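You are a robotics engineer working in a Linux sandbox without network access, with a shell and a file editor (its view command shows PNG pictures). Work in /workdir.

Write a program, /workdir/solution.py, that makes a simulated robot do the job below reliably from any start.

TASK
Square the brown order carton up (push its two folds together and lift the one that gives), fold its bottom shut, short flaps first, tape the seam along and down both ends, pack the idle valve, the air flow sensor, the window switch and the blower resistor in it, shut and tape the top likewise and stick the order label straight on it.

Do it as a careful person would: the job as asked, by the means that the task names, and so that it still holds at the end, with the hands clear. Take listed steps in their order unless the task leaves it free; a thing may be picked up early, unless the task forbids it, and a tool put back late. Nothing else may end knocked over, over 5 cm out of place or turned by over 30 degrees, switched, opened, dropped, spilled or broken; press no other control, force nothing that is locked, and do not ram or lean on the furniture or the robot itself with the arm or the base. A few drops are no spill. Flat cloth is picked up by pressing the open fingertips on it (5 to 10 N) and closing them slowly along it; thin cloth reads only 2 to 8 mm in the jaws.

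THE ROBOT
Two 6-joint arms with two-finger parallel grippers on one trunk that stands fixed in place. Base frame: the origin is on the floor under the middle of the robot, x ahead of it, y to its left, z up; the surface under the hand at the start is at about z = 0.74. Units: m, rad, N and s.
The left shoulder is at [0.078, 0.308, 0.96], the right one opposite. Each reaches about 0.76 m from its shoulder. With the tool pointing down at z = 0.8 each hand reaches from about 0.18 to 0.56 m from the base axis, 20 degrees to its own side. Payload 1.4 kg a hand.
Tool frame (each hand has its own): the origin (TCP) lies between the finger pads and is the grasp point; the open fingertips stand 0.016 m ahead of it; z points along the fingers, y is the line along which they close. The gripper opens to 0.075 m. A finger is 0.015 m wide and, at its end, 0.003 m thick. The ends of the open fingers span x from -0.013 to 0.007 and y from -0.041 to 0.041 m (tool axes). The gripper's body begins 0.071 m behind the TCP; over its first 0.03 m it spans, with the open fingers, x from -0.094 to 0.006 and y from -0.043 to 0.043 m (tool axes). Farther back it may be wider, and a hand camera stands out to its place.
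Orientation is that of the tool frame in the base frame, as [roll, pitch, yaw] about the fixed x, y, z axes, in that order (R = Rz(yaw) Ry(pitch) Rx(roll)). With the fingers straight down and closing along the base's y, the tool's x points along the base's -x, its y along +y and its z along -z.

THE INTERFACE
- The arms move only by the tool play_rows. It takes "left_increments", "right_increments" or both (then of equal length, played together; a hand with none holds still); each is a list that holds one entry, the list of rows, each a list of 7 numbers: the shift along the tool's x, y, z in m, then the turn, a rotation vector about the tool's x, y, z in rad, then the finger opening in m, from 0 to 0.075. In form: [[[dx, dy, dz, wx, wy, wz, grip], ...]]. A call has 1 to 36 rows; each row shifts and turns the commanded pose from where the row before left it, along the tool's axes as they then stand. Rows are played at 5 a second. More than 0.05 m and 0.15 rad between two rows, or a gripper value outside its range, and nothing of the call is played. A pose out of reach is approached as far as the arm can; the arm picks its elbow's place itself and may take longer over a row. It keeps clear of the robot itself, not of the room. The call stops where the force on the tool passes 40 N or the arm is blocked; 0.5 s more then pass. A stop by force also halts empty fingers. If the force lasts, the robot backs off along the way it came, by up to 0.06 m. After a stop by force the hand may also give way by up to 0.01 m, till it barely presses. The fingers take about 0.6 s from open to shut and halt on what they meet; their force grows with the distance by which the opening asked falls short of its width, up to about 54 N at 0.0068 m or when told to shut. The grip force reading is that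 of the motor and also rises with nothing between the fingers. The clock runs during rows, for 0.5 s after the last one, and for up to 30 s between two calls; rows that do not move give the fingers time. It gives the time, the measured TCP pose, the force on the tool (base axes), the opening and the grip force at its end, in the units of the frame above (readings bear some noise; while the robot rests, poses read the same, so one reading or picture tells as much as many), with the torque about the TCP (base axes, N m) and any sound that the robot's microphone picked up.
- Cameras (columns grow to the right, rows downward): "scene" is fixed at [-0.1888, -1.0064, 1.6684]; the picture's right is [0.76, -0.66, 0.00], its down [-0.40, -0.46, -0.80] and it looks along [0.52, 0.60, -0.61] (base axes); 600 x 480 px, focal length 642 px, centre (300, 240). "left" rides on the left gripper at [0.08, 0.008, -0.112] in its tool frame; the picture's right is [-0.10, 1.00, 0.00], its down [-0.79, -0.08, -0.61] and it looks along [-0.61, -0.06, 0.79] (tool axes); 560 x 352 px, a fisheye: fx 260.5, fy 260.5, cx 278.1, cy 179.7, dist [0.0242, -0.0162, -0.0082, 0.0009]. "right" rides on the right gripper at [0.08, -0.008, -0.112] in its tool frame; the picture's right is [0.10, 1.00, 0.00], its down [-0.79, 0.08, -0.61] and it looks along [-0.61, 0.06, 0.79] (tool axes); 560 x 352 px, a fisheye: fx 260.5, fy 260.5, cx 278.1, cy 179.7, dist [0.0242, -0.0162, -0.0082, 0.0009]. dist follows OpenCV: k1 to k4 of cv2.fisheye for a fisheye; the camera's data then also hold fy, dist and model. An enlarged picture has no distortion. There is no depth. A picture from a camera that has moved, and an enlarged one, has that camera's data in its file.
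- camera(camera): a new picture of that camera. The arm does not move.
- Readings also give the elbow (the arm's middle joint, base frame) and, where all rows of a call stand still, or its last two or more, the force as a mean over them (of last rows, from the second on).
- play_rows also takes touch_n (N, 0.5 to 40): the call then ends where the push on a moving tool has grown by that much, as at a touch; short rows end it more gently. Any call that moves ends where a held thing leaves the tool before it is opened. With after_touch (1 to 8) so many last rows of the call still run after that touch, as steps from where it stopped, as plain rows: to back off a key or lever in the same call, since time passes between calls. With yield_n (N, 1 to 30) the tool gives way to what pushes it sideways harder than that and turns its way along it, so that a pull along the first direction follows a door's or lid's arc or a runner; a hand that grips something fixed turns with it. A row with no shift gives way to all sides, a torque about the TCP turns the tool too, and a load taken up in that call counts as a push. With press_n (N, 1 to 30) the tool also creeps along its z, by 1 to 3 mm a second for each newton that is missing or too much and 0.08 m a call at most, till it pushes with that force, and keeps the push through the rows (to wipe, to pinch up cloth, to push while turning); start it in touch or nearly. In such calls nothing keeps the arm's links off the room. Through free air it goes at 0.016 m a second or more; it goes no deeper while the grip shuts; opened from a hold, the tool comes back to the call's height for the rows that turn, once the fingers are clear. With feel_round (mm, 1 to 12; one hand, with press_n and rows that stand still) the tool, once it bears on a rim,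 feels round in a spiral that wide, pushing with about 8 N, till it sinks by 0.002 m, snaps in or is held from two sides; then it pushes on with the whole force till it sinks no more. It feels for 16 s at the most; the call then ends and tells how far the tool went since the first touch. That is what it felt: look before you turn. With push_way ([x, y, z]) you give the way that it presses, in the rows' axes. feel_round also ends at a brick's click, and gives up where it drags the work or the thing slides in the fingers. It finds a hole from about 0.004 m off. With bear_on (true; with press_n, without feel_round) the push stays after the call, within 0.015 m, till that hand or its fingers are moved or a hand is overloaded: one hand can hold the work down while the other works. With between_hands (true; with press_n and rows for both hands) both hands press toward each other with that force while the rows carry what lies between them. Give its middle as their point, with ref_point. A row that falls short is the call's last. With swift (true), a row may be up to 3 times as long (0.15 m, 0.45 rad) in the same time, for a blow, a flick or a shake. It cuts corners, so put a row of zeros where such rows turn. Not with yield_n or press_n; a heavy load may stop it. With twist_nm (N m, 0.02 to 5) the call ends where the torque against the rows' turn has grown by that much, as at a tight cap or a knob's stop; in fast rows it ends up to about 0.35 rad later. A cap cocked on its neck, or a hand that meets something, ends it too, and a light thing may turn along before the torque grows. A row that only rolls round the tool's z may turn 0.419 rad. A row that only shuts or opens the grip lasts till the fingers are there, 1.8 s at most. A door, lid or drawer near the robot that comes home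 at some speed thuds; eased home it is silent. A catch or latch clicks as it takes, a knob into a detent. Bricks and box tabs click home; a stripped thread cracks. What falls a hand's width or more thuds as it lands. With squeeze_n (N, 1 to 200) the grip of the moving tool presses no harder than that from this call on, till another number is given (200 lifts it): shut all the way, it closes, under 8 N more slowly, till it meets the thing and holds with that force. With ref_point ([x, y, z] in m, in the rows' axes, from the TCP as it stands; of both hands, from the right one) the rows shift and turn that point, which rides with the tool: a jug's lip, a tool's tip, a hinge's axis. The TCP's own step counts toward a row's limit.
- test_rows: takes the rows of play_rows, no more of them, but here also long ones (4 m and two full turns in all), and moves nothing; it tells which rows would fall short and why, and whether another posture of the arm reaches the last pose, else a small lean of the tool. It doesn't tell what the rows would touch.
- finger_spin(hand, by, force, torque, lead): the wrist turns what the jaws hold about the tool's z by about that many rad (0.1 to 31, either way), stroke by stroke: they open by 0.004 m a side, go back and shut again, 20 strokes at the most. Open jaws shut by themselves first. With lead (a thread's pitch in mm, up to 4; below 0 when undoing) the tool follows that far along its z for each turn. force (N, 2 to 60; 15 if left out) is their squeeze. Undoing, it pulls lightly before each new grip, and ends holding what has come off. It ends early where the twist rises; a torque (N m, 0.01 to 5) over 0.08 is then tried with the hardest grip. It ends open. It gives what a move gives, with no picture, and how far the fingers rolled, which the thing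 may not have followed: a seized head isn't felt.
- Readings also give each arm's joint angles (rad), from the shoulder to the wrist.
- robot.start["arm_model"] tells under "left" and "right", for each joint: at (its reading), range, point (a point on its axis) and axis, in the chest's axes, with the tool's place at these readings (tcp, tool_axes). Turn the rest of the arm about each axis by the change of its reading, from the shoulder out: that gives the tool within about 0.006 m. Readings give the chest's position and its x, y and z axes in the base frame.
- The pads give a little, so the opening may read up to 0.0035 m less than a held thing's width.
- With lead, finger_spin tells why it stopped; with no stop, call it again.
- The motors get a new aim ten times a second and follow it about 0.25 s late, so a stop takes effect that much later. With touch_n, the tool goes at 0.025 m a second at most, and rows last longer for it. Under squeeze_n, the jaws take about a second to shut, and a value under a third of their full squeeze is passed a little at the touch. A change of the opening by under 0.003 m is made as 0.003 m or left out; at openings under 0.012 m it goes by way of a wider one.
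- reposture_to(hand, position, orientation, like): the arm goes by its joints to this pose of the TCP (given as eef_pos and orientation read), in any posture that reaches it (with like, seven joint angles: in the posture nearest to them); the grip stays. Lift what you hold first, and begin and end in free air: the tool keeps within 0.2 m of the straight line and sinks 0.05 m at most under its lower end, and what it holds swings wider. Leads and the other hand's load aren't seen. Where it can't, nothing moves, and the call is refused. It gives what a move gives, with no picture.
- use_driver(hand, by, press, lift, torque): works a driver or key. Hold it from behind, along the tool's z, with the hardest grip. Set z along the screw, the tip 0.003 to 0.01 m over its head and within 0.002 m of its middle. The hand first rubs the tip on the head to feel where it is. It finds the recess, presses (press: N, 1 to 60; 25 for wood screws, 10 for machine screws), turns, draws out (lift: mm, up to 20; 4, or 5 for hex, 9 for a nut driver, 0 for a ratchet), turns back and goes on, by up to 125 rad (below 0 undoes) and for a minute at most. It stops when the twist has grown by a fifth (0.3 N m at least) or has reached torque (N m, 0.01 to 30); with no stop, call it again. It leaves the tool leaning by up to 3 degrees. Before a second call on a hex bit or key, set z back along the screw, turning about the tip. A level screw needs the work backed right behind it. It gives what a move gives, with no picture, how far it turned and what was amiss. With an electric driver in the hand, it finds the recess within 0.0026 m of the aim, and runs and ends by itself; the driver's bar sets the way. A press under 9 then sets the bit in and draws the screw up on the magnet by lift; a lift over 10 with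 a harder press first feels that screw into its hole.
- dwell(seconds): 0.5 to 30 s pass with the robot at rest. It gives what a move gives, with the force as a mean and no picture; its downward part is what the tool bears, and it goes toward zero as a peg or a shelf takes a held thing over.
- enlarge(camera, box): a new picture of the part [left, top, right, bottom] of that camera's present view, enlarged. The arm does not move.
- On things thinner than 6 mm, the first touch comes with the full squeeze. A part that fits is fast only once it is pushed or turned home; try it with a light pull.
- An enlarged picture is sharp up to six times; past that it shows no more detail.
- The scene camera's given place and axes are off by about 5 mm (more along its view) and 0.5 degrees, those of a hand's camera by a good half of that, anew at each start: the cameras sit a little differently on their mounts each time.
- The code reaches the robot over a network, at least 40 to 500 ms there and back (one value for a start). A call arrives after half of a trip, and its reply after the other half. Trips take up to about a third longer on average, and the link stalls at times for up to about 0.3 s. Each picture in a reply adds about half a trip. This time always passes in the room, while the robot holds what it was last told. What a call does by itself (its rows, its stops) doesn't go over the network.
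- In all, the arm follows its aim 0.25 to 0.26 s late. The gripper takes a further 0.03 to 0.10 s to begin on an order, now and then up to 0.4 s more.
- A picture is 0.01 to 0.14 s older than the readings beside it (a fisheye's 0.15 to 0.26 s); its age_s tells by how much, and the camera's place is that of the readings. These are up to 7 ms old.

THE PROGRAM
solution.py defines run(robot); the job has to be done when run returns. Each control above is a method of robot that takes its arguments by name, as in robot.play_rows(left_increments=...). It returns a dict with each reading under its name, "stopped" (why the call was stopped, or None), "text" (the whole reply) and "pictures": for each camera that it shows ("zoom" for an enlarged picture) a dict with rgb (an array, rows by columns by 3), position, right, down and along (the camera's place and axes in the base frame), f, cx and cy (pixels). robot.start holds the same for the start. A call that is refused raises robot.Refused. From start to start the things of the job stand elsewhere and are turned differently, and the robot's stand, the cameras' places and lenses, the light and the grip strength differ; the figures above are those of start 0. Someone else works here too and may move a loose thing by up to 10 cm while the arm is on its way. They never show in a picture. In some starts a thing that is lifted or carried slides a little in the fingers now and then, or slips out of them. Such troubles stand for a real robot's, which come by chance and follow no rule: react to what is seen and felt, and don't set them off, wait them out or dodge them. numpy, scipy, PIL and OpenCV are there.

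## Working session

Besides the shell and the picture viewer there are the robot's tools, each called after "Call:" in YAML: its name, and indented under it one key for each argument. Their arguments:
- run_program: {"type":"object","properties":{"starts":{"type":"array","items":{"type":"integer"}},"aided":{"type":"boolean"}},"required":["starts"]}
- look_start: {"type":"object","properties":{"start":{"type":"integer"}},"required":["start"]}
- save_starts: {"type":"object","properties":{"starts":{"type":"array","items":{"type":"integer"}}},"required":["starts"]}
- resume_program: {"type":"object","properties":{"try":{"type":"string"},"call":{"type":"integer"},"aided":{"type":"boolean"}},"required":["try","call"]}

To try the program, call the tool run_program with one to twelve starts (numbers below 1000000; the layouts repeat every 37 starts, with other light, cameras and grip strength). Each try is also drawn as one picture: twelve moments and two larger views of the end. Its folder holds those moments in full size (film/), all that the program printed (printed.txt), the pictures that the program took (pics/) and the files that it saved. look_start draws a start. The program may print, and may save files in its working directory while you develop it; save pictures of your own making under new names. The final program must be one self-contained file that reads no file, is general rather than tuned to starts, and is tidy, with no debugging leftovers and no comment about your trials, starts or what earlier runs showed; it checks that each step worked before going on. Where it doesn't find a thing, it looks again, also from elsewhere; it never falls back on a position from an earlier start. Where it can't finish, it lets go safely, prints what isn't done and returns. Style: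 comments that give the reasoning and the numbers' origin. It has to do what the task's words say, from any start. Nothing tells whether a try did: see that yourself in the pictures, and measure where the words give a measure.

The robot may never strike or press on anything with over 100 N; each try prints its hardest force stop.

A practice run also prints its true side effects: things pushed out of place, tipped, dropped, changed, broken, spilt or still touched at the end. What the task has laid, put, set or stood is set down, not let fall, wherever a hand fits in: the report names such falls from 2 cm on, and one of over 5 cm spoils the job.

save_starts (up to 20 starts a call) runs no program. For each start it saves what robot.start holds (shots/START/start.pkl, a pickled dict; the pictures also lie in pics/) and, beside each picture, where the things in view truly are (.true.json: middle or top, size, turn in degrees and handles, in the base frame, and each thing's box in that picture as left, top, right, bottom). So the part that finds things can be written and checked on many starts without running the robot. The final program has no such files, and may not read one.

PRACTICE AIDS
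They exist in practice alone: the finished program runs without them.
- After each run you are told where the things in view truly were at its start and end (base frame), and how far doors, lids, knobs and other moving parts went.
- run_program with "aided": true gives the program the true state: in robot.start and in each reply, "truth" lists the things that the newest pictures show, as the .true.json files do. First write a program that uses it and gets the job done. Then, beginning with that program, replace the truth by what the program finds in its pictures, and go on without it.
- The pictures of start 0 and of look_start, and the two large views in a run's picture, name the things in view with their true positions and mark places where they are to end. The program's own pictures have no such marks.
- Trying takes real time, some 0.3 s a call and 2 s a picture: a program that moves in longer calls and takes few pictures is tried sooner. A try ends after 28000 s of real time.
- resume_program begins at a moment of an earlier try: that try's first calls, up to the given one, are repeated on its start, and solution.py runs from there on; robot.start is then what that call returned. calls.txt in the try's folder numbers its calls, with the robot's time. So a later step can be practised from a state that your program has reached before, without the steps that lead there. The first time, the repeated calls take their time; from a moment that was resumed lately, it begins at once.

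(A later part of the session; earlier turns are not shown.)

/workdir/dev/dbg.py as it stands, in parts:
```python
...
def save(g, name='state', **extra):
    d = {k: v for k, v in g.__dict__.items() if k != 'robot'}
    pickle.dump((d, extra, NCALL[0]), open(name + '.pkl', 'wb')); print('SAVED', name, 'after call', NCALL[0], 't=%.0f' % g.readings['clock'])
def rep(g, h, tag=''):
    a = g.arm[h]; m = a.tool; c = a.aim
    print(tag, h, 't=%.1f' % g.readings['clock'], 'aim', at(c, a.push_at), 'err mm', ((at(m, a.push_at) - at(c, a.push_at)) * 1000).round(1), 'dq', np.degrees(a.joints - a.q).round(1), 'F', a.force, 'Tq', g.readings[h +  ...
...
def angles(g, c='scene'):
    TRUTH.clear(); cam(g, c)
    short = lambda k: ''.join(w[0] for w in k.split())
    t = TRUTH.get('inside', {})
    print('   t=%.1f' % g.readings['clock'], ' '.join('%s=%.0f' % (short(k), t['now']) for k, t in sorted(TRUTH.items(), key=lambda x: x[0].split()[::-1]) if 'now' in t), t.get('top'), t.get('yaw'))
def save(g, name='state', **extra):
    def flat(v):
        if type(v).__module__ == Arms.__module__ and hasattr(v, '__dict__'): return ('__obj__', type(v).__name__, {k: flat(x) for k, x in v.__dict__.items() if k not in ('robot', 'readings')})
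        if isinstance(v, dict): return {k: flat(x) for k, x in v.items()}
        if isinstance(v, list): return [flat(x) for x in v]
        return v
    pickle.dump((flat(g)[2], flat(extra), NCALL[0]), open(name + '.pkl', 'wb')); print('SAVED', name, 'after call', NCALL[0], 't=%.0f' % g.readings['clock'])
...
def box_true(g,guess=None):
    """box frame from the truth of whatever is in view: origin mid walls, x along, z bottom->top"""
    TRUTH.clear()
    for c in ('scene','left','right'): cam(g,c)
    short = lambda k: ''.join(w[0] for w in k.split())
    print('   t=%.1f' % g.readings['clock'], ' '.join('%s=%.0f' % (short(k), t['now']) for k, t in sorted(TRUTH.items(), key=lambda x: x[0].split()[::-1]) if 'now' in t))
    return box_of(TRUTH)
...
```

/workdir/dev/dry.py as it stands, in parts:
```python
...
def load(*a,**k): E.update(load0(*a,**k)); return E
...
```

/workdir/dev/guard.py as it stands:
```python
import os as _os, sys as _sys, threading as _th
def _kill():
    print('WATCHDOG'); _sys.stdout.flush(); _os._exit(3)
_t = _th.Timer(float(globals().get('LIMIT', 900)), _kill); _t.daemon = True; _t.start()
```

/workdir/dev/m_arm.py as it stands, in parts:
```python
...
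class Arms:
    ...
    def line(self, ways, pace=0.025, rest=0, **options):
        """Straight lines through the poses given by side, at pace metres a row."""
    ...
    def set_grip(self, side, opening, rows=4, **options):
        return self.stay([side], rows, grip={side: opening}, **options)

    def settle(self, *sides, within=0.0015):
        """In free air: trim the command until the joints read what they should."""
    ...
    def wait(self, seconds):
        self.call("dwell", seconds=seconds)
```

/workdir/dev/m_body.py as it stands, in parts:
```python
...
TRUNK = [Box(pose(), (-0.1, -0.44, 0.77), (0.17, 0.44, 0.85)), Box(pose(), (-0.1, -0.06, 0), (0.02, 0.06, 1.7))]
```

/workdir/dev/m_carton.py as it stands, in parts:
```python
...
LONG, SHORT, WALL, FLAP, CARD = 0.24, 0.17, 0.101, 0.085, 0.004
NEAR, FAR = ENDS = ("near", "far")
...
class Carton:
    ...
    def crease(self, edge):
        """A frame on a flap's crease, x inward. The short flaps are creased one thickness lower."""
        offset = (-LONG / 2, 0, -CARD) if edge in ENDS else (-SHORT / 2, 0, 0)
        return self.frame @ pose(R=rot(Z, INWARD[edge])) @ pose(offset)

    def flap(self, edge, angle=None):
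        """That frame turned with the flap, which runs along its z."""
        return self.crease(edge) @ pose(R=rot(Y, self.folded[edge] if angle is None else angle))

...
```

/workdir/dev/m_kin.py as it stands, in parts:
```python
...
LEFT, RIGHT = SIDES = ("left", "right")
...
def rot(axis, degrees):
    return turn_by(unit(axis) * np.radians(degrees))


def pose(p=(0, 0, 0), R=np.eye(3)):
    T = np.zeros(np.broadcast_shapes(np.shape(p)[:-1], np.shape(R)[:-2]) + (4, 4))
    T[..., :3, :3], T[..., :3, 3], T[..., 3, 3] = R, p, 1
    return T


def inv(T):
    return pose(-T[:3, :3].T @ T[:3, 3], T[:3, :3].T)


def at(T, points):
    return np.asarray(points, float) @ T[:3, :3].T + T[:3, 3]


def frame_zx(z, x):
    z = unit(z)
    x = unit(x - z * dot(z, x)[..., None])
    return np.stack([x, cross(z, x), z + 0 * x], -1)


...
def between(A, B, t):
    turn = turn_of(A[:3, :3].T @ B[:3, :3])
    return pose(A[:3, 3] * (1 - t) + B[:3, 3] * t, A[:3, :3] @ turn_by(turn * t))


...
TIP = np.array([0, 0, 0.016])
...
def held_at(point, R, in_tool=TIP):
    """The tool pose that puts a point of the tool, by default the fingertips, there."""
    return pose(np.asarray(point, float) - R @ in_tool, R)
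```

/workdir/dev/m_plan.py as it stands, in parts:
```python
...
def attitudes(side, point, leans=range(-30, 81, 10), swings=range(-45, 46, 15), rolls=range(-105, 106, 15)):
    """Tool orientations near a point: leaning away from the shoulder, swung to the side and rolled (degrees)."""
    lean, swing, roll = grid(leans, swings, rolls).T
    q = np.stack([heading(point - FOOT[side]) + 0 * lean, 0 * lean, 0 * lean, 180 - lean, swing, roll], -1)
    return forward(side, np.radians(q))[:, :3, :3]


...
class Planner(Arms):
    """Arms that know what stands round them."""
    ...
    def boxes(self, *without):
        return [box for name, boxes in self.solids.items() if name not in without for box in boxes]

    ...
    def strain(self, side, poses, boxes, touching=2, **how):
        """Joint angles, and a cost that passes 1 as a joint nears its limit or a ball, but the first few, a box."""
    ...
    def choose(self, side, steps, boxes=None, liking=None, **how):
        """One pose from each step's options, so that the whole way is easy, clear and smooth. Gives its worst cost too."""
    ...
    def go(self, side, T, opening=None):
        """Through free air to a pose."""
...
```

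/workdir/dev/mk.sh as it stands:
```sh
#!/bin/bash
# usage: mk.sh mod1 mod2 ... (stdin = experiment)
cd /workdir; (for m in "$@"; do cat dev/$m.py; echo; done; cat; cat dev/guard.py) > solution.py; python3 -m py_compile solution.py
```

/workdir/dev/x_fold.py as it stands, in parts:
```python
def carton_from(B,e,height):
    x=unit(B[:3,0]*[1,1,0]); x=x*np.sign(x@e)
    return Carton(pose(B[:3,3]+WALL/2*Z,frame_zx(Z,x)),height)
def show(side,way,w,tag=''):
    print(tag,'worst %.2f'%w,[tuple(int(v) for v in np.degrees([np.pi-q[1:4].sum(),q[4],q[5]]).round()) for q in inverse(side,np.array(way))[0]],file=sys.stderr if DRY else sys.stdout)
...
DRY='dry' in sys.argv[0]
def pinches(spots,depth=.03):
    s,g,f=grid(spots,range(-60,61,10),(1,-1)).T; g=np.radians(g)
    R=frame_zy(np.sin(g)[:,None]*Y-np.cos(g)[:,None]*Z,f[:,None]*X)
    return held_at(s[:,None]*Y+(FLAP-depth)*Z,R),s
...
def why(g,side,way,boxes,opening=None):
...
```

```bash
cd /workdir; cat >> dev/x_fold.py <<'E'
EDGES=np.array([[0,.36,-1],[0,-.36,-1],[-1,.36,-1],[-1,-.36,-1]]); CORN=np.array([[.007,.003,.016],[.007,-.003,.016],[-.008,.003,.016],[-.008,-.003,.016]])
def under(R,way,over):
    E=EDGES@np.swapaxes(R,-1,-2); sl=np.degrees(np.arctan2(E[...,2],E@way)); k=sl.argmin(-1); i=np.arange(len(R))
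    return sl[i,k],CORN[k]+EDGES[k]*(over/np.hypot(E[i,k,2],E[i,k]@way))[:,None]
def spread(T,axis,offs=(-.04,-.02,0,.02,.04)):
    return np.concatenate([pose(o*axis)@T for o in offs]),np.repeat(np.square(offs)*100,len(T))
def put(p,R,inT): return pose(p-(R@inT[...,None])[...,0],R)
E
cat > tmp/run.py <<'E'
def run(robot):
    g=Planner(robot); e=load(g,'029_start12','placed'); R=g.arm['right']; L=g.arm['left']
    ev=rot(Z,22)@X; up=pose(.03*Z); B=e['B']; C=carton_from(B,ev,.186)
    for edge in ENDS:
        H=C.crease(edge); ev=C.frame[:3,0]; A=[0,15,30,50,70,90,110,125]
        Rs=attitudes(RIGHT,H[:3,3],leans=range(0,81,5),swings=range(-30,31,10),rolls=range(-100,101,10))
        sl,cp=under(Rs,-ev,.022); steps=[];like=[]
        for a in A:
            if edge==NEAR: ok=(sl>a-88)&(sl<np.interp(a,[0,30,90,125],[6,20,25,45])); T=put(at(C.flap(edge,a),(0,0,FLAP)),Rs[ok],cp[ok])
            elif a<65: ok=(sl>10)&(sl<30); T=put(at(C.flap(edge,a),(0,0,FLAP)),Rs[ok],cp[ok])
            else: T=held_at(at(C.flap(edge,a),(-.004,0,.062)),Rs)
            T,l=spread(T,H[:3,1]); steps.append(T); like.append(l)
        bx=[TRUNK+C.boxes(**{edge:180}) for a in A]
        way,w=g.choose(RIGHT,steps,bx,like,opening=0); show(RIGHT,way,w); why(g,RIGHT,way,bx,0); print([round(at(inv(H),at(T,TIP))[1],3) for T in way],file=sys.stderr if DRY else sys.stdout)
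        g.go(RIGHT,up@way[0],0)
        for a,T in zip(A[:6],way):
            g.line({RIGHT:T},pace=.008,push={RIGHT:-np.interp(a,[0,15,50],[4,5,2.5])*Z+np.interp(a,[0,15,50],[.5,1.2,0])*H[:3,0]})
            rep(g,RIGHT,a); angles(g)
        box_true(g)
        for k,t in ((5,0),(7,0),(7,25)) if edge==NEAR else ((7,0),(7,10),(7,25)):
            g.line({RIGHT:way[4 if t else 5:k+1]},pace=.012,push={RIGHT:-2.5*Z})
            if t: g.wait(t)
            rep(g,RIGHT,A[k]); angles(g)
            g.line({RIGHT:way[k-1:1:-1]},pace=.015,push={RIGHT:0*Z}); angles(g)
        g.line({RIGHT:up@R.aim})
        B=box_true(g); f=C.folded; C=carton_from(B,ev,.186); C.folded=f; f[edge]=70; g.solids['carton']=C.boxes()
        save(g,edge,B=B,C=C)
E
dev/mk.sh m_kin m_arm m_body m_plan m_carton dbg x_gun x_fold < tmp/run.py; python3 dev/dry.py
```

```text
dry ok
 worst 0.04 [(75, -8, -28), (75, -6, -28), (70, -5, -28), (65, -4, -28), (60, -3, -28), (55, -2, -28), (45, -2, -28), (40, -2, -28)]
room 0.30 box0 ball28 62 | room 0.30 box9 ball14 58 | room 0.38 box9 ball14 46 | room 0.44 box9 ball14 35 | room 0.48 box9 ball14 25 | room 0.50 box9 ball14 20 | room 0.58 box9 ball14 19 | room 0.59 box9 ball14 19
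[np.float64(-0.005), np.float64(-0.005), np.float64(-0.005), np.float64(-0.005), np.float64(-0.005), np.float64(-0.005), np.float64(-0.005), np.float64(-0.005)]
 worst 0.06 [(59, 16, 27), (59, 16, 27), (54, 16, 26), (49, 15, 25), (39, 13, 17), (29, 12, 17), (24, 12, 17), (19, 11, 17)]
room 1.25 box9 ball18 29 | room 1.15 box9 ball18 29 | room 1.14 box9 ball18 29 | room 1.09 box5 ball14 27 | room 1.10 box5 ball14 31 | room 0.91 box5 ball14 25 | room 0.84 box5 ball14 20 | room 0.74 box3 ball18 20
[np.float64(-0.011), np.float64(-0.011), np.float64(-0.011), np.float64(-0.011), np.float64(-0.02), np.float64(-0.02), np.float64(-0.02), np.float64(-0.02)]
```

Call:
resume_program:
  try: "029_start12"
  call: 144
  aided: true

```text
start 12: the program ran to its end; ended at 296 s after 67 calls; force stops 0; side effects: none; picture: runs/032_start12/film.png
truly, at the start (base frame, m): idle valve middle [0.483, 0.214, 0.759], turned 80.0 degrees; brown order carton inside top [0.418, 0.004, 0.829], turned -80.0 degrees; air flow sensor middle [0.234, 0.353, 0.754], turned 81.0 degrees; window switch middle [0.346, 0.389, 0.756], turned 45.0 degrees; blower resistor middle [0.275, 0.27, 0.756], turned 174.0 degrees; order label middle [0.566, 0.279, 0.816], turned -80.0 degrees; brown order carton front bottom flap middle [0.37, -0.005, 0.743], turned to 0.0 degrees (shut 90.0, open 0.0); brown order carton left bottom flap middle [0.367, 0.03, 0.749], turned to 0.0 degrees (shut 90.0, open 0.0); brown order carton back bottom flap middle [0.4, -0.172, 0.752], turned to 0.0 degrees (shut 90.0, open 0.0); brown order carton left wall middle [0.456, 0.046, 0.749], turned to 2.0 degrees (shut 90.0, open 0.0); brown order carton right bottom flap middle [0.41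, -0.206, 0.746], turned to -0.0 degrees (shut 90.0, open 0.0); brown order carton back wall middle [0.492, -0.155, 0.752], turned to 178.0 degrees (shut 90.0, open 0.0); brown order carton right wall middle [0.498, -0.19, 0.746], turned to 2.0 degrees (shut 90.0, open 0.0); brown order carton left top flap middle [0.544, 0.062, 0.749], turned to 0.0 degrees (shut 90.0, open 0.0); brown order carton front top flap middle [0.554, 0.028, 0.743], turned to 0.0 degrees (shut 90.0, open 0.0); label feeder middle [0.592, 0.284, 0.778], turned -80.0 degrees
truly, at the end (base frame, m): brown order carton middle [0.339, -0.086, 0.877], turned -156.0 degrees; idle valve middle [0.483, 0.223, 0.759], turned 93.0 degrees; air flow sensor middle [0.234, 0.353, 0.754], turned 81.0 degrees; window switch middle [0.346, 0.389, 0.756], turned 45.0 degrees; blower resistor middle [0.275, 0.27, 0.756], turned 174.0 degrees; order label middle [0.566, 0.28, 0.816], turned -80.0 degrees; brown order carton left bottom flap middle [0.481, -0.118, 0.967], turned to 1.8 degrees (shut 90.0, open 0.0); brown order carton front bottom flap middle [0.338, -0.086, 0.971], turned to -0.6 degrees (shut 90.0, open 0.0); brown order carton left wall middle [0.482, -0.118, 0.877], turned to 87.7 degrees (shut 90.0, open 0.0); brown order carton back bottom flap middle [0.403, -0.248, 0.971], turned to 0.1 degrees (shut 90.0, open 0.0); brown order carton back wall middle [0.403, -0.248, 0.877], turned to 92.3 degrees (shut 90.0, open 0.0); brown order carton right bottom flap middle [0.298, -0.201, 0.936], turned to 74.1 degrees (shut 90.0, open 0.0); brown order carton left top flap middle [0.481, -0.118, 0.787], turned to 1.2 degrees (shut 90.0, open 0.0); brown order carton right wall middle [0.259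, -0.216, 0.877], turned to 87.7 degrees (shut 90.0, open 0.0); brown order carton front top flap middle [0.338, -0.086, 0.783], turned to -0.6 degrees (shut 90.0, open 0.0); brown order carton back top flap middle [0.402, -0.247, 0.783], turned to 1.4 degrees (shut 90.0, open 0.0)
truly, parts that move: brown order carton front bottom flap turns from 90 (shut) to 0 (open) degrees: 0 at the start, -0.6 to 0 on the way, -0.6 at the end; brown order carton left bottom flap turns from 90 (shut) to 0 (open) degrees: 0 at the start, -1.2 to 15 on the way, 1.8 at the end; brown order carton back bottom flap turns from 90 (shut) to 0 (open) degrees: 0 at the start, 0 to 0.1 on the way, 0.1 at the end; brown order carton left wall turns from 90 (shut) to 0 (open) degrees: 2 at the start, 2 to 89.1 on the way, 87.7 at the end; brown order carton right bottom flap turns from 90 (shut) to 0 (open) degrees: -0 at the start, -0 to 122.9 on the way, 74.1 at the end; brown order carton back wall turns from 90 (shut) to 0 (open) degrees: 178 at the start, 90.9 to 178 on the way, 92.3 at the end; brown order carton right wall turns from 90 (shut) to 0 (open) degrees: 2 at the start, 2 to 89.1 on the way, 87.7 at the end; brown order carton left top flap turns from 90 (shut) to 0 (open) degrees: 0 at the start, 0 to 1.2 on the way, 1.2 at the end
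.153, 0.922] -157.0
30 right t=233.3 aim [ 0.4915 -0.1222  0.9946] err mm [ 5.8  7.3 10.4] dq [ 0.1 -0.2 -0.3 -2.2  0.9  0. ] F [5.7 2.3 4.8] Tq [-0.02, -0.04, 0.09] gap 0.0 0.1
   t=233.3 bbf=0 fbf=-1 lbf=12 rbf=74 ftf=0 ltf=1 bw=92 lw=88 rw=88 [0.388, -0.156, 0.922] -157.0
50 right t=234.8 aim [ 0.4703 -0.1311  0.9735] err mm [17.6 12.2 30.1] dq [-0.1 -0.9 -1.3 -5.   0.9 -0.2] F [5.4 1.8 6.8] Tq [-0.01, -0.06, 0.0] gap 0.0 0.1
   t=234.8 bbf=0 fbf=-1 lbf=15 rbf=74 ftf=0 ltf=1 bw=91 lw=89 rw=89 [0.383, -0.159, 0.922] -157.0
70 right t=237.3 aim [ 0.4595 -0.1466  0.9488] err mm [32.  23.7 52.6] dq [ 0.6 -1.9 -2.7 -7.6  0.3 -0.2] F [-3.1  0.   6.8] Tq [-0.06, -0.08, -0.01] gap 0.0 0.1
   t=237.3 bbf=0 fbf=-1 lbf=12 rbf=74 btf=2 ltf=1 bw=92 lw=88 rw=88 [0.383, -0.16, 0.922] -157.0
90 right t=239.3 aim [ 0.4548 -0.1486  0.9278] err mm [51.5 31.2 73.5] dq [  0.6  -3.1  -4.2 -10.8  -0.2  -0.5] F [-3.2  0.1 12.7] Tq [-0.03, -0.1, 0.02] gap 0.0 0.1
   t=239.3 bbf=0 fbf=-1 lbf=3 rbf=74 btf=2 ftf=-0 ltf=1 bw=92 lw=88 [0.384, -0.16, 0.923] -157.0
   t=239.3 bbf=0 fbf=-1 lbf=3 rbf=74 btf=2 ftf=-0 ltf=1 bw=92 lw=88 rw=88
      box [ 0.382  -0.1606  0.8782] x [-0.92 -0.39  0.01] yaw -157.0 z [-0.01  0.   -1.  ] n 10 res 2.5
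125 right t=241.3 aim [ 0.463  -0.1452  0.8915] err mm [ 88.5  45.9 103. ] dq [  0.4  -4.4  -5.7 -18.   -1.2  -0.3] F [-0.2  0.9 15.7] Tq [0.02, -0.16, -0.02] gap 0.0 0.2
   t=241.3 bbf=0 fbf=-1 lbf=3 rbf=74 btf=2 ftf=-0 ltf=1 bw=92 lw=88 [0.418, -0.146, 0.941] -156.0
   t=244.6 bbf=0 fbf=-1 lbf=4 rbf=74 btf=1 ftf=-0 ltf=1 bw=92 lw=88 rw=88 None None
125 right t=258.8 aim [ 0.463  -0.1452  0.8915] err mm [ 88.3  45.1 101.1] dq [  0.4  -4.4  -5.3 -18.3  -1.3  -0.4] F [ 1.   1.4 14.9] Tq [0.06, -0.14, -0.06] gap 0.0 0.0
   t=258.8 bbf=0 fbf=-1 lbf=3 rbf=74 btf=2 ftf=-1 ltf=1 bw=92 lw=88 [0.416, -0.148, 0.942] -156.0
   t=262.1 bbf=0 fbf=-1 lbf=2 rbf=74 btf=1 ftf=-1 ltf=1 bw=92 lw=88 rw=88 None None
125 right t=291.3 aim [ 0.463  -0.1452  0.8915] err mm [ 89.   44.9 100.1] dq [  0.3  -4.2  -5.5 -18.2  -1.   -0.5] F [ 1.5  1.4 15.3] Tq [-0.02, -0.16, -0.05] gap 0.0 0.1
   t=291.3 bbf=0 fbf=-1 lbf=3 rbf=74 btf=1 ftf=-1 ltf=1 bw=92 lw=88 rw=88 [0.416, -0.148, 0.943] -156.0
   t=294.6 bbf=0 fbf=-1 lbf=2 rbf=74 btf=1 ftf=-1 ltf=1 bw=92 lw=88 rw=88 None None
   t=295.7 bbf=0 fbf=-1 lbf=2 rbf=74 btf=1 ftf=-1 ltf=1 bw=92 lw=88 rw=88
      box [ 0.3707 -0.1671  0.8774] x [-0.92 -0.39 -0.  ] yaw -157.0 z [ 0.  0. -1.] n 10 res 3.3
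SAVED far after call 211 t=296
```

```bash
cd /workdir; head -28 $(ls -d runs/* | tail -1)/printed.txt | tail -25 | cut -c1-150
```

```text
0 right t=171.3 aim [ 0.3131 -0.1893  1.0143] err mm [-3.7  1.2 -7.6] dq [ 0.9 -0.3  0.5  1.  -0.5  0.5] F [0.1 0.4 6.4] Tq [0.03, 0.08, 0.08] gap 0.0
   t=171.3 bbf=0 fbf=-1 lbf=-0 rbf=2 btf=-0 ftf=1 rtf=-0 bw=92 rw=88 [0.403, -0.148, 0.922] -157.0
15 right t=172.6 aim [ 0.3335 -0.181   1.0114] err mm [-2.9  0.7 -8.9] dq [ 0.6  0.   0.9  0.2 -0.4  0.5] F [-4.  -0.3  2.8] Tq [0.01, 0.08, -0.08] ga
   t=172.6 bbf=0 fbf=-1 lbf=-0 rbf=17 btf=-0 rtf=-0 bw=92 lw=88 rw=88 [0.403, -0.148, 0.922] -157.0
30 right t=173.8 aim [ 0.3528 -0.1731  1.0008] err mm [0.5 1.3 0.7] dq [-0.   0.2 -0.1 -0.3  0.3  0.4] F [-3.7  0.2  3.1] Tq [-0.03, 0.08, -0.11] gap 
   t=173.8 bbf=0 fbf=-1 lbf=-0 rbf=18 btf=-0 rtf=-0 bw=92 lw=88 rw=88 [0.425, -0.139, 0.922] -157.0
50 right t=175.3 aim [ 0.374  -0.1645  0.9797] err mm [ 5.3  4.9 15.9] dq [ 0.6 -0.6 -0.3 -2.7 -0.7  0.3] F [-3.3 -0.4  1.7] Tq [-0.02, 0.08, -0.06] g
   t=175.3 bbf=0 fbf=-1 lbf=-0 rbf=30 btf=-0 rtf=-0 bw=91 lw=89 rw=89 [0.433, -0.134, 0.922] -157.0
70 right t=176.8 aim [ 0.3877 -0.1589  0.9521] err mm [12.6  7.8 24.2] dq [ 0.2 -0.3 -0.9 -4.1 -0.1  0. ] F [-1.6  0.2  3.7] Tq [-0.02, 0.08, -0.06] g
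   t=176.8 bbf=0 fbf=-1 lbf=-0 rbf=49 btf=-0 rtf=-0 bw=91 lw=89 rw=89 [0.433, -0.134, 0.922] -157.0
90 right t=178.5 aim [ 0.3923 -0.1571  0.9209] err mm [13.9  8.6 19.7] dq [ 0.   0.  -0.9 -4.   0.4 -0.2] F [-0.5 -0.5  2.7] Tq [-0.01, -0.07, -0.04] 
   t=178.5 bbf=0 fbf=-1 lbf=-0 rbf=75 btf=-0 rtf=-0 bw=91 lw=89 rw=89 [0.423, -0.139, 0.922] -158.0
   t=178.5 bbf=0 fbf=-1 lbf=-0 rbf=75 btf=-0 ftf=1 rtf=-0 bw=91 lw=89 rw=89
      box [ 0.421  -0.1398  0.8773] x [-0.93 -0.38  0.  ] yaw -158.0 z [-0. -0. -1.] n 10 res 2.5
90 right t=179.6 aim [ 0.3923 -0.1571  0.9209] err mm [13.4  8.4 18.7] dq [ 0.1  0.1 -0.9 -3.8  0.2 -0.1] F [-1.  -0.6  1.6] Tq [-0.01, -0.06, -0.06] 
   t=179.6 bbf=0 fbf=-1 lbf=-0 rbf=76 btf=-0 ftf=1 rtf=-0 bw=91 lw=89 rw=89 None None
   t=182.1 bbf=0 fbf=-1 lbf=-0 rbf=39 btf=-0 ftf=1 rtf=-0 bw=91 lw=89 rw=89 None None
125 right t=185.6 aim [ 0.3767 -0.1635  0.866 ] err mm [2.1 4.2 3.4] dq [ 0.1 -0.3 -0.1 -0.7  0.7  0.3] F [-2.4 -1.2  0. ] Tq [-0.05, -0.05, 0.02] gap
   t=185.6 bbf=0 fbf=-1 lbf=-0 rbf=123 btf=-0 ftf=1 rtf=-0 bw=91 lw=89 rw=89 None None
   t=189.1 bbf=0 fbf=-1 lbf=-0 rbf=63 btf=0 ftf=1 rtf=-0 bw=91 lw=89 rw=89 None None
125 right t=218.3 aim [ 0.3767 -0.1635  0.866 ] err mm [-1.9  3.  -2. ] dq [ 0.2  0.3  0.  -0.   0.8  0.1] F [-3.5 -2.1  1. ] Tq [-0.05, -0.05, 0.02] 
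   t=218.3 bbf=0 fbf=-1 lbf=-0 rbf=123 btf=0 ftf=1 rtf=-0 bw=91 lw=89 rw=89 None None
   t=221.8 bbf=0 fbf=-1 lbf=-0 rbf=74 btf=0 ftf=1 rtf=-0 bw=92 lw=88 rw=88 None None
   t=222.9 bbf=0 fbf=-1 lbf=-0 rbf=74 btf=0 ftf=1 rtf=-0 bw=92 lw=88 rw=88
      box [ 0.3936 -0.1526  0.8773] x [-0.92 -0.39  0.  ] yaw -157.2 z [-0. -0. -1.] n 10 res 2.8
```

```bash
cd /workdir; sed -n 29,37p runs/032_start12/printed.txt | cut -c1-170; python3 - <<'E'
import cv2,glob,numpy as np
f=sorted(glob.glob('runs/032_start12/pics/*scene.png')); print([x.split('/')[-1][:3] for x in f])
f=f[2:7]+f[9:10]+f[14:20]
ims=[cv2.resize(cv2.imread(x)[40:400,30:400],None,fx=1.05,fy=1.05) for x in f]
cv2.imwrite('tmp/a.png',np.vstack([np.hstack(ims[i:i+4]) for i in (0,4,8)]))
E
```

```text
SAVED near after call 177 t=223
 worst 0.06 [(59, -16, -27), (59, -16, -26), (54, -16, -26), (49, -16, -25), (39, -13, -16), (29, -12, -16), (24, -12, -16), (19, -11, -16)]
room 1.22 box5 ball18 24 | room 1.11 box5 ball18 24 | room 1.11 box5 ball18 24 | room 1.06 box5 ball18 24 | room 1.11 box5 ball18 28 | room 0.91 box9 ball14 25 | room 0.8
[np.float64(0.01), np.float64(0.01), np.float64(0.01), np.float64(0.01), np.float64(0.02), np.float64(0.02), np.float64(0.02), np.float64(0.02)]
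0 right t=230.8 aim [ 0.5308 -0.1057  1.0082] err mm [-1.2  2.8 -1.9] dq [ 0.1  0.2 -0.2  0.5  0.7  0.4] F [1.1 0.7 6.8] Tq [0.0, 0.07, 0.03] gap 0.0 0.1
   t=230.8 bbf=0 fbf=-1 lbf=-1 rbf=74 btf=0 ftf=1 ltf=1 bw=92 lw=88 [0.399, -0.15, 0.924] -157.0
15 right t=232.1 aim [ 0.5105 -0.1142  1.0053] err mm [-0.4  4.   1.2] dq [ 0.1 -0.  -0.3  0.2  1.   0.2] F [4.8 2.4 5.5] Tq [0.02, 0.05, 0.05] gap 0.0 0.1
   t=232.1 bbf=0 fbf=-1 lbf=9 rbf=74 ftf=0 ltf=1 bw=91 lw=89 rw=89 [0.396, -0.153, 0.922] -157.0
30 right t=233.3 aim [ 0.4915 -0.1222  0.9946] err mm [ 5.8  7.3 10.4] dq [ 0.1 -0.2 -0.3 -2.2  0.9  0. ] F [5.7 2.3 4.8] Tq [-0.02, -0.04, 0.09] gap 0.0 0.1
['177', '179', '181', '183', '185', '187', '188', '192', '194', '196', '198', '202', '204', '206', '211', '213', '215', '217', '219', '221', '222', '226', '228', '232', '234', '238', '240', '242']
```

View /workdir/tmp/a.png

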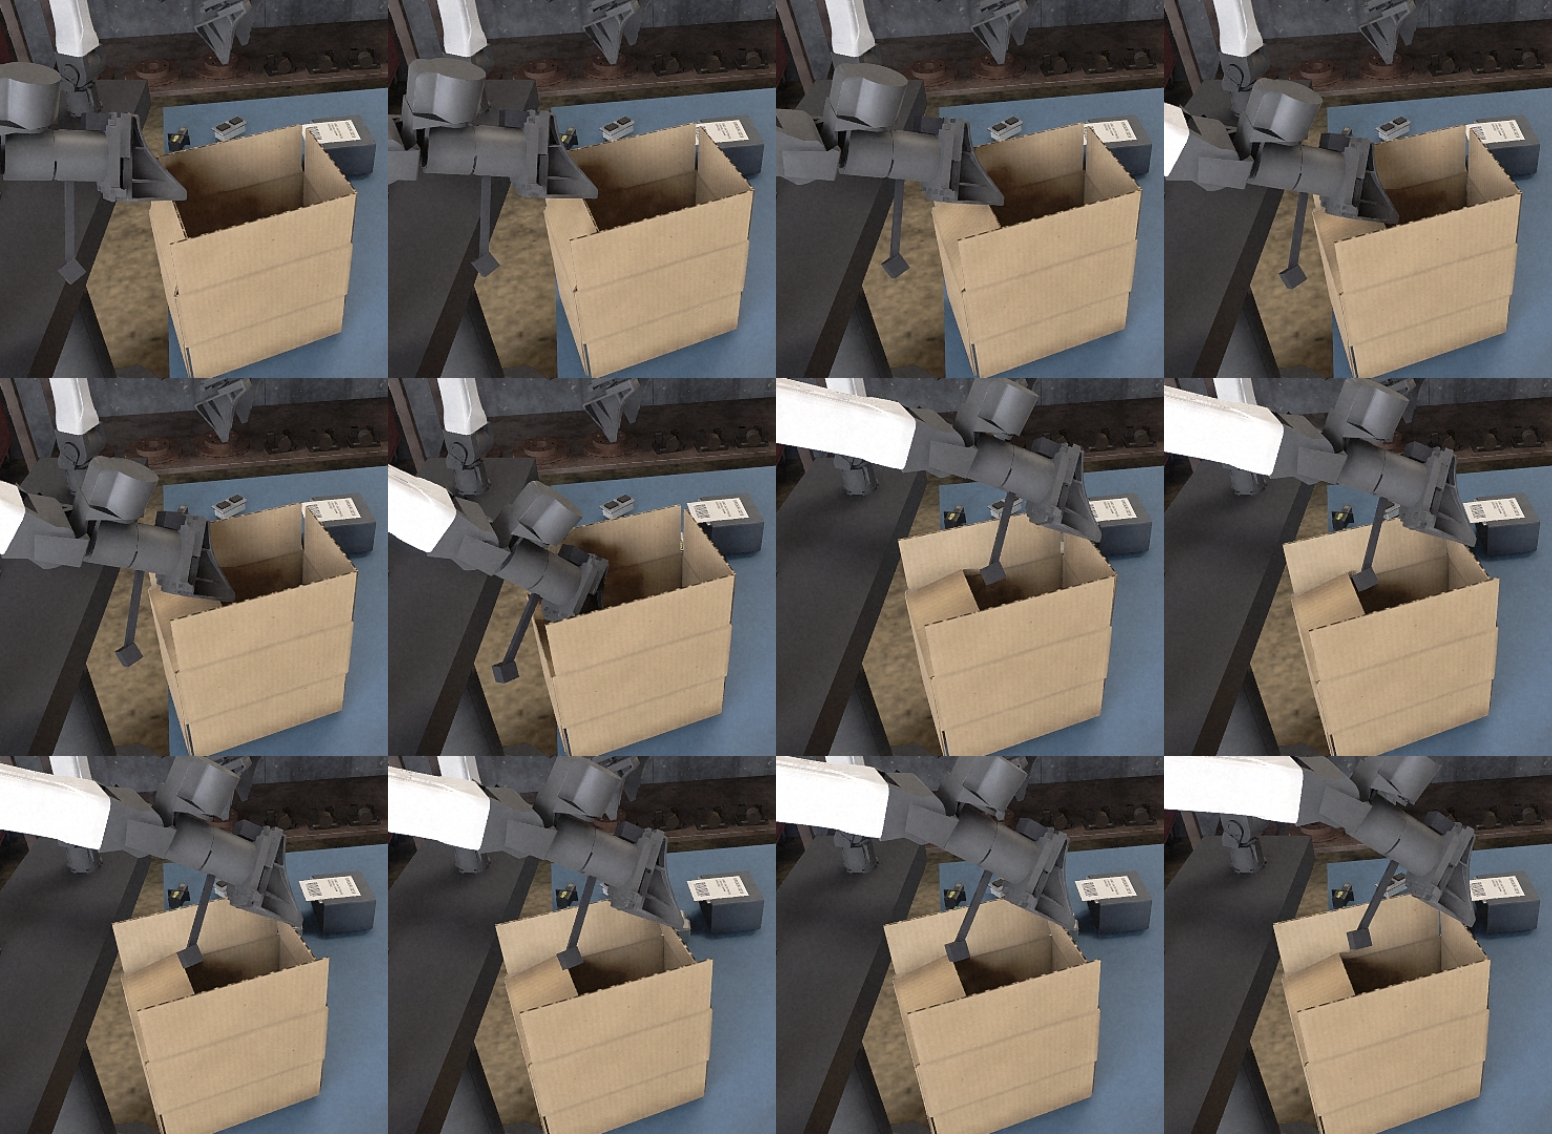

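```bash
cd /workdir; cat > tmp/run.py <<'E'
def run(robot):
    g=Planner(robot); e=load(g,'032_start12','near'); R=g.arm['right']; L=g.arm['left']
    ev=rot(Z,22)@X; up=pose(.045*Z); B=e['B']; C=e['C']; C.folded[NEAR]=74
    # tool x = -crease y (camera on the left) or +; outer finger
    def T(a,lean,gap=0,finger=1,rho=.06,tilt=10,lat=.04):
        Q=C.flap(FAR,lean)[:3,:3]@rot(X,tilt)@frame_zx(-Z,Y)
        return held_at(at(C.flap(FAR,a),(0,lat,rho)),Q,np.array([0,-finger*gap/2,.016]))
    way=[T(a,max(a,35)) for a in (0,20,35,45,58)]+[T(75,42,.017),T(100,22,.034),T(115,20,.034,rho=.057)]; show(RIGHT,way,0); why(g,RIGHT,way,C.boxes(far=180),0.02)
    g.go(RIGHT,way[0]@pose(-.05*Z),.06); g.line({RIGHT:way[0]}); g.set_grip(RIGHT,.02,3,squeeze_n=30)
    g.line({RIGHT:way[1:3]},pace=.005,grip={RIGHT:(.02,0)},push={RIGHT:-2*Z})
    g.line({RIGHT:way[3:5]},pace=.01,push={RIGHT:-5*Z}); rep(g,RIGHT); angles(g)
    g.line({RIGHT:way[5:7]},pace=.008,grip={RIGHT:(0.003,.034)}); rep(g,RIGHT); box_true(g)
    g.line({RIGHT:way[7]},pace=.008); rep(g,RIGHT); angles(g)
    g.line({RIGHT:[T(70,22,.05),up@T(60,25,.05)]},pace=.012,grip={RIGHT:.06},push={RIGHT:0*Z})
    B=box_true(g); C=carton_from(B,ev,.186); C.folded.update(near=74,far=55); g.solids['carton']=C.boxes(); save(g,'far',B=B,C=C)
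    way=[T(35,25,.075,-1,.05),T(60,22,.075,-1,.05),T(90,18,.075,-1,.05),T(120,16,.075,-1,.056)]
    way+=[T(180,16,.006,-1,.028)]; show(RIGHT,way,0); why(g,RIGHT,way,C.boxes(far=180),0.075)
    g.line({RIGHT:way[0]},grip={RIGHT:.075}); g.line({RIGHT:way[1:4]},pace=.008,push={RIGHT:-5*Z}); rep(g,RIGHT); box_true(g)
    for t,g0,g1 in ((.5,.075,.04),(.8,.04,.022),(1,.022,.012)):
        g.line({RIGHT:between(way[3],way[4],t)},pace=.002,rest=2,grip={RIGHT:(g0,g1)}); rep(g,RIGHT); box_true(g)
    g.line({RIGHT:way[3]},pace=.005,grip={RIGHT:(.012,.075)}); g.line({RIGHT:way[2::-1]+[up@way[0]]},pace=.012,push={RIGHT:0*Z})
    B=box_true(g); C=carton_from(B,ev,.186); C.folded.update(near=74,far=80); g.solids['carton']=C.boxes(); save(g,'far2',B=B,C=C)
    P,s=pinches([-.06,-.03,0],.025); A=[0,15,30,45,60,75]
    cost=sum(g.strain(RIGHT,C.flap(RIGHT,a)@P,TRUNK+C.boxes(right=180),opening=.0)[1] for a in A[:4])+10*abs(s); G=P[cost.argmin()]; way=[C.flap(RIGHT,a)@G for a in A]; show(RIGHT,way,cost.min(),s[cost.argmin()]); why(g,RIGHT,way,C.boxes(right=180),0)
    g.go(RIGHT,up@way[0],.05); g.line({RIGHT:way[0]}); g.settle(RIGHT); g.set_grip(RIGHT,0,6,squeeze_n=40)
    for W in way[1:4]: g.line({RIGHT:W},pace=.008,push={RIGHT:-3*Z}); rep(g,RIGHT); box_true(g)
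E
dev/mk.sh m_kin m_arm m_body m_plan m_carton dbg x_gun x_fold < tmp/run.py; python3 dev/dry.py
```

```text
dry ok
 worst 0.00 [(34, -14, -85), (34, -14, -85), (34, -14, -84), (44, -15, -85), (57, -17, -85), (41, -15, -84), (21, -13, -83), (19, -12, -84)]
room 0.58 box7 ball12 19 | room 0.58 box7 ball12 18 | room 0.59 box7 ball12 16 | room 0.58 box7 ball14 16 | room 0.57 box3 ball18 1 | room 0.59 box3 ball18 11 | room 0.60 box7 ball14 12 | room 0.60 box3 ball18 2
 worst 0.00 [(24, -12, -85), (21, -12, -85), (17, -12, -84), (15, -12, -84), (15, -11, -85)]
room 0.58 box7 ball12 17 | room 0.58 box7 ball12 16 | room 0.59 box7 ball14 14 | room 0.58 box7 ball14 12 | room 0.58 box3 ball18 7
0.0 worst 0.15 [(59, 16, -10), (61, -1, -17), (63, -18, -25), (65, -33, -35), (69, -45, -48), (78, -53, -67)]
room 0.69 box2 ball18 43 | room 0.62 box2 ball18 43 | room 0.55 box1 ball4 38 | room 0.46 box7 ball14 16 | room 0.38 box7 ball19 -21 | room 0.31 box7 ball15 -36
```

Call:
resume_program:
  try: "032_start12"
  call: 177
  aided: true

```text
start 12: the program ran to its end; ended at 281 s after 56 calls; force stops 0; side effects: wj carton back bottom is still touched; picture: runs/033_start12/film.png
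truly, at the start (base frame, m): idle valve middle [0.483, 0.214, 0.759], turned 80.0 degrees; brown order carton inside top [0.418, 0.004, 0.829], turned -80.0 degrees; air flow sensor middle [0.234, 0.353, 0.754], turned 81.0 degrees; window switch middle [0.346, 0.389, 0.756], turned 45.0 degrees; blower resistor middle [0.275, 0.27, 0.756], turned 174.0 degrees; order label middle [0.566, 0.279, 0.816], turned -80.0 degrees; brown order carton front bottom flap middle [0.37, -0.005, 0.743], turned to 0.0 degrees (shut 90.0, open 0.0); brown order carton left bottom flap middle [0.367, 0.03, 0.749], turned to 0.0 degrees (shut 90.0, open 0.0); brown order carton back bottom flap middle [0.4, -0.172, 0.752], turned to 0.0 degrees (shut 90.0, open 0.0); brown order carton left wall middle [0.456, 0.046, 0.749], turned to 2.0 degrees (shut 90.0, open 0.0); brown order carton right bottom flap middle [0.41, -0.206, 0.746], turned to -0.0 degrees (shut 90.0, open 0.0); brown order carton back wall middle [0.492, -0.155, 0.752], turned to 178.0 degrees (shut 90.0, open 0.0); brown order carton right wall middle [0.498, -0.19, 0.746], turned to 2.0 degrees (shut 90.0, open 0.0); brown order carton left top flap middle [0.544, 0.062, 0.749], turned to 0.0 degrees (shut 90.0, open 0.0); brown order carton front top flap middle [0.554, 0.028, 0.743], turned to 0.0 degrees (shut 90.0, open 0.0); label feeder middle [0.592, 0.284, 0.778], turned -80.0 degrees
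truly, at the end (base frame, m): brown order carton middle [0.405, -0.023, 0.871], turned -152.0 degrees; idle valve middle [0.483, 0.223, 0.759], turned 93.0 degrees; window switch middle [0.346, 0.389, 0.756], turned 45.0 degrees; blower resistor middle [0.275, 0.27, 0.756], turned 174.0 degrees; order label middle [0.566, 0.28, 0.816], turned -80.0 degrees; brown order carton back bottom flap middle [0.478, -0.158, 0.987], turned to 6.8 degrees (shut 90.0, open 0.0); brown order carton right bottom flap middle [0.368, -0.129, 0.948], turned to 65.2 degrees (shut 90.0, open 0.0); brown order carton back wall middle [0.486, -0.174, 0.895], turned to 89.6 degrees (shut 90.0, open 0.0); brown order carton left bottom flap middle [0.513, -0.054, 0.942], turned to 73.2 degrees (shut 90.0, open 0.0); brown order carton front bottom flap middle [0.398, -0.01, 0.964], turned to -1.2 degrees (shut 90.0, open 0.0); brown order carton right wall middle [0.338, -0.155, 0.883], turned to 90.4 degrees (shut 90.0, open 0.0); brown order carton left wall middle [0.553, -0.042, 0.883], turned to 90.4 degrees (shut 90.0, open 0.0); brown order carton back top flap middle [0.492, -0.185, 0.802], turned to 0.3 degrees (shut 90.0, open 0.0); brown order carton right top flap middle [0.342, -0.167, 0.794], turned to -1.6 degrees (shut 90.0, open 0.0); brown order carton left top flap middle [0.558, -0.053, 0.794], turned to 1.1 degrees (shut 90.0, open 0.0); brown order carton front top flap middle [0.415, -0.043, 0.781], turned to 13.6 degrees (shut 90.0, open 0.0)
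truly, parts that move: brown order carton front bottom flap turns from 90 (shut) to 0 (open) degrees: 0 at the start, -1.2 to 0 on the way, -1.2 at the end; brown order carton left bottom flap turns from 90 (shut) to 0 (open) degrees: 0 at the start, 0 to 128.5 on the way, 73.2 at the end; brown order carton back bottom flap turns from 90 (shut) to 0 (open) degrees: 0 at the start, 0 to 6.8 on the way, 6.8 at the end; brown order carton left wall turns from 90 (shut) to 0 (open) degrees: 2 at the start, 2 to 91.9 on the way, 90.4 at the end; brown order carton right bottom flap turns from 90 (shut) to 0 (open) degrees: -0 at the start, -0 to 122.9 on the way, 65.2 at the end; brown order carton back wall turns from 90 (shut) to 0 (open) degrees: 178 at the start, 88.1 to 178 on the way, 89.6 at the end; brown order carton right wall turns from 90 (shut) to 0 (open) degrees: 2 at the start, 2 to 91.9 on the way, 90.4 at the end; brown order carton left top flap turns from 90 (shut) to 0 (open) degrees: 0 at the start, 0 to 1.2 on the way, 1.1 at the end
  ] n 9 res 3.1
 right t=251.8 aim [ 0.5183 -0.1458  0.9014] err mm [1.5 8.2 3.1] dq [ 0.2 -0.1 -0.8 -0.2  1.6  0.6] F [-6.3 -1.3  4.8] Tq [0.08, -0.12, 0.02] gap 0.0402 0.1
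   t=251.8 bbf=0 fbf=-1 lbf=114 rbf=64 btf=0 ftf=1 ltf=1 bw=92 lw=88
      box [ 0.4401 -0.1442  0.8796] x [-0.89 -0.47  0.02] yaw -152.3 z [-0.02 -0.01 -1.  ] n 9 res 3.2
 right t=253.8 aim [ 0.5225 -0.144   0.8986] err mm [1.8 8.1 4.2] dq [ 0.2 -0.5 -0.3 -0.7  1.5  0.7] F [-6.  -2.4  5.2] Tq [0.12, -0.05, -0.05] gap 0.0226 1.1
   t=253.8 bbf=0 fbf=-1 lbf=122 rbf=65 btf=0 ftf=1 ltf=1 bw=92 lw=88
      box [ 0.4371 -0.1458  0.8774] x [-0.89 -0.46 -0.  ] yaw -152.3 z [-0.  0. -1.] n 9 res 3.1
 right t=255.5 aim [ 0.5253 -0.1427  0.8967] err mm [2.7 8.4 3.1] dq [ 0.2 -0.1 -0.7 -0.6  1.5  0.5] F [-6.2 -1.8  4.6] Tq [0.06, -0.09, -0.02] gap 0.0117 0.5
   t=255.5 bbf=0 fbf=-1 lbf=128 rbf=65 btf=0 ftf=1 ltf=1 bw=92 lw=88
      box [ 0.4371 -0.1458  0.8774] x [-0.89 -0.46 -0.  ] yaw -152.3 z [-0.  0. -1.] n 9 res 3.1
   t=260.1 bbf=0 fbf=-1 lbf=73 rbf=65 btf=0 ltf=1 bw=90 lw=90 rw=90
      box [ 0.4508 -0.1424  0.8773] x [-0.87 -0.49 -0.  ] yaw -150.5 z [ 0. -0. -1.] n 9 res 2.5
SAVED far2 after call 215 t=260
0.0 worst 0.15 [(57, 23, -14), (61, 8, -22), (64, -6, -31), (68, -19, -41), (73, -30, -55), (81, -37, -71)]
room 0.94 box2 ball18 43 | room 0.83 box2 ball18 43 | room 0.72 box1 ball4 38 | room 0.61 box7 ball14 16 | room 0.51 box7 ball19 -21 | room 0.37 box7 ball15 -36
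 right t=275.0 aim [ 0.485  -0.2028  0.9857] err mm [-4.2  7.   6.6] dq [-0.3 -0.9 -0.6  1.2  2.2  4.1] F [ 4.4 -1.7  8. ] Tq [0.57, 1.2, 0.08] gap 0.0035 39.0
   t=275.0 bbf=7 fbf=-1 lbf=73 rbf=65 btf=0 ftf=5 ltf=1 rtf=-0 bw=90 lw=90 rw=90
      box [ 0.4436 -0.1297  0.8804] x [-0.87 -0.49  0.  ] yaw -150.8 z [ 0.02 -0.04 -1.  ] n 11 res 2.1
 right t=277.8 aim [ 0.4779 -0.1902  0.9797] err mm [-1.2 13.  18.5] dq [-0.2 -2.1 -0.7 -0.1  3.3  4.9] F [-1.5 -2.4 10.4] Tq [0.86, 1.33, 0.38] gap 0.0086 37.2
   t=277.8 bbf=7 fbf=-1 lbf=73 rbf=65 btf=0 ftf=9 ltf=1 rtf=-0 bw=90 lw=90 rw=90
      box [ 0.4397 -0.1161  0.8832] x [-0.87 -0.5   0.  ] yaw -149.9 z [ 0.05 -0.09 -1.  ] n 11 res 2.4
 right t=280.5 aim [ 0.4718 -0.1794  0.9702] err mm [ 8.  21.7 31.7] dq [ 0.  -1.8 -1.6 -3.   4.4  4.1] F [-2.1 -1.8 13.3] Tq [0.79, 1.85, 0.65] gap 0.0152 39.6
   t=280.5 bbf=7 fbf=-1 lbf=73 rbf=65 btf=0 ftf=14 ltf=1 rtf=-2 bw=90 lw=90 rw=90
      box [ 0.4457 -0.0986  0.8833] x [-0.88 -0.47  0.  ] yaw -152.0 z [ 0.06 -0.12 -0.99] n 11 res 2.0
```

```bash
cd /workdir; head -28 $(ls -d runs/* | tail -1)/printed.txt | grep -v '^room\| worst' | cut -c1-190
```

```text
 right t=236.4 aim [ 0.4728 -0.1628  0.9556] err mm [-1.6  3.  -2.5] dq [ 0.  -0.1 -0.2  0.9  1.1  0.3] F [3.3 2.2 4.3] Tq [-0.02, -0.03, -0.03] gap 0.0027 29.9
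   t=236.4 bbf=0 fbf=-1 lbf=58 rbf=74 btf=0 ltf=1 bw=91 lw=89 rw=89 [0.397, -0.154, 0.922] -156.0
 right t=241.1 aim [ 0.4507 -0.172   0.907 ] err mm [ 2.2  3.7 -2.4] dq [-0.   0.6 -0.3 -0.7  0.7  0.6] F [-3.  -1.8  2.2] Tq [-0.03, -0.16, -0.02] gap 0.0328 1.6
   t=241.1 bbf=0 fbf=-1 lbf=100 rbf=74 btf=0 ltf=1 bw=92 lw=88 rw=88
      box [ 0.3965 -0.1553  0.8773] x [-0.91 -0.41 -0.  ] yaw -155.7 z [ 0. -0. -1.] n 9 res 2.8
 right t=242.5 aim [ 0.4573 -0.1692  0.8939] err mm [-1.1  2.6 -3.3] dq [ 0.1  0.3  0.1 -0.3  0.6  0.7] F [-4.8 -2.7  1.9] Tq [0.0, -0.16, -0.04] gap 0.0328 0.2
   t=242.5 bbf=0 fbf=-1 lbf=116 rbf=74 btf=0 ltf=1 bw=92 lw=88 rw=88 [0.399, -0.154, 0.922] -155.0
   t=245.0 bbf=0 fbf=-1 lbf=60 rbf=64 btf=0 ltf=1 bw=92 lw=88 rw=88
      box [ 0.3968 -0.1563  0.8773] x [-0.91 -0.41  0.  ] yaw -155.9 z [-0. -0. -1.] n 9 res 3.3
SAVED far after call 193 t=245
 right t=249.6 aim [ 0.5113 -0.149   0.9062] err mm [-3.9  5.5 -1.9] dq [ 0.2  0.  -0.2  0.5  1.7  0.5] F [-1.   1.3  7.4] Tq [0.09, -0.11, 0.03] gap 0.0749 0.1
   t=249.6 bbf=0 fbf=-1 lbf=106 rbf=64 btf=0 ltf=1 bw=92 lw=88 rw=88
      box [ 0.4429 -0.1432  0.8826] x [-0.88 -0.47  0.05] yaw -152.0 z [-0.04 -0.02 -1.  ] n 9 res 3.1
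 right t=251.8 aim [ 0.5183 -0.1458  0.9014] err mm [1.5 8.2 3.1] dq [ 0.2 -0.1 -0.8 -0.2  1.6  0.6] F [-6.3 -1.3  4.8] Tq [0.08, -0.12, 0.02] gap 0.0402 0.1
   t=251.8 bbf=0 fbf=-1 lbf=114 rbf=64 btf=0 ftf=1 ltf=1 bw=92 lw=88
      box [ 0.4401 -0.1442  0.8796] x [-0.89 -0.47  0.02] yaw -152.3 z [-0.02 -0.01 -1.  ] n 9 res 3.2
 right t=253.8 aim [ 0.5225 -0.144   0.8986] err mm [1.8 8.1 4.2] dq [ 0.2 -0.5 -0.3 -0.7  1.5  0.7] F [-6.  -2.4  5.2] Tq [0.12, -0.05, -0.05] gap 0.0226 1.1
   t=253.8 bbf=0 fbf=-1 lbf=122 rbf=65 btf=0 ftf=1 ltf=1 bw=92 lw=88
      box [ 0.4371 -0.1458  0.8774] x [-0.89 -0.46 -0.  ] yaw -152.3 z [-0.  0. -1.] n 9 res 3.1
 right t=255.5 aim [ 0.5253 -0.1427  0.8967] err mm [2.7 8.4 3.1] dq [ 0.2 -0.1 -0.7 -0.6  1.5  0.5] F [-6.2 -1.8  4.6] Tq [0.06, -0.09, -0.02] gap 0.0117 0.5
   t=255.5 bbf=0 fbf=-1 lbf=128 rbf=65 btf=0 ftf=1 ltf=1 bw=92 lw=88
      box [ 0.4371 -0.1458  0.8774] x [-0.89 -0.46 -0.  ] yaw -152.3 z [-0.  0. -1.] n 9 res 3.1
   t=260.1 bbf=0 fbf=-1 lbf=73 rbf=65 btf=0 ltf=1 bw=90 lw=90 rw=90
      box [ 0.4508 -0.1424  0.8773] x [-0.87 -0.49 -0.  ] yaw -150.5 z [ 0. -0. -1.] n 9 res 2.5
```

```bash
cd /workdir; cat > tmp/run.py <<'E'
def run(robot):
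    g=Planner(robot); e=load(g,'033_start12','far'); R=g.arm['right']; L=g.arm['left']
    ev=rot(Z,22)@X; up=pose(.045*Z); B=e['B']; C=e['C']
    def T(a,lean,gap=0,finger=1,rho=.06,tilt=10,lat=.04):
        Q=C.flap(FAR,lean)[:3,:3]@rot(X,tilt)@frame_zx(-Z,Y)
        return held_at(at(C.flap(FAR,a),(0,lat,rho)),Q,np.array([0,-finger*gap/2,.016]))
    way=[up@T(55,25,.075,-1,.05),T(60,22,.075,-1,.05),T(90,18,.075,-1,.05),T(120,16,.075,-1,.056)]
    way+=[T(180,16,.006,-1,.028)]
    g.line({RIGHT:[up@R.aim,way[0]]},grip={RIGHT:.075}); g.line({RIGHT:way[1:4]},pace=.008,push={RIGHT:-5*Z}); rep(g,RIGHT); angles(g)
    for t,g0,g1 in ((.5,.075,.04),(.8,.04,.022),(1,.022,.012)):
        g.line({RIGHT:between(way[3],way[4],t)},pace=.002,rest=2,grip={RIGHT:(g0,g1)}); rep(g,RIGHT); box_true(g)
    for t in (0,20,30,60):
        if t:
            g.line({RIGHT:way[1:4]},pace=.012,push={RIGHT:-5*Z}); g.line({RIGHT:between(way[3],way[4],.8)},pace=.004,grip={RIGHT:(.075,.022)})
            for _ in range(2): g.wait(t/2)
            angles(g)
        g.line({RIGHT:way[3]},pace=.005,grip={RIGHT:(.012,.075)}); g.line({RIGHT:way[2:0:-1]},pace=.012,push={RIGHT:0*Z}); angles(g)
    g.wait(30); angles(g)
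E
dev/mk.sh m_kin m_arm m_body m_plan m_carton dbg x_gun x_fold < tmp/run.py; python3 dev/dry.py
```

```text
dry ok
```

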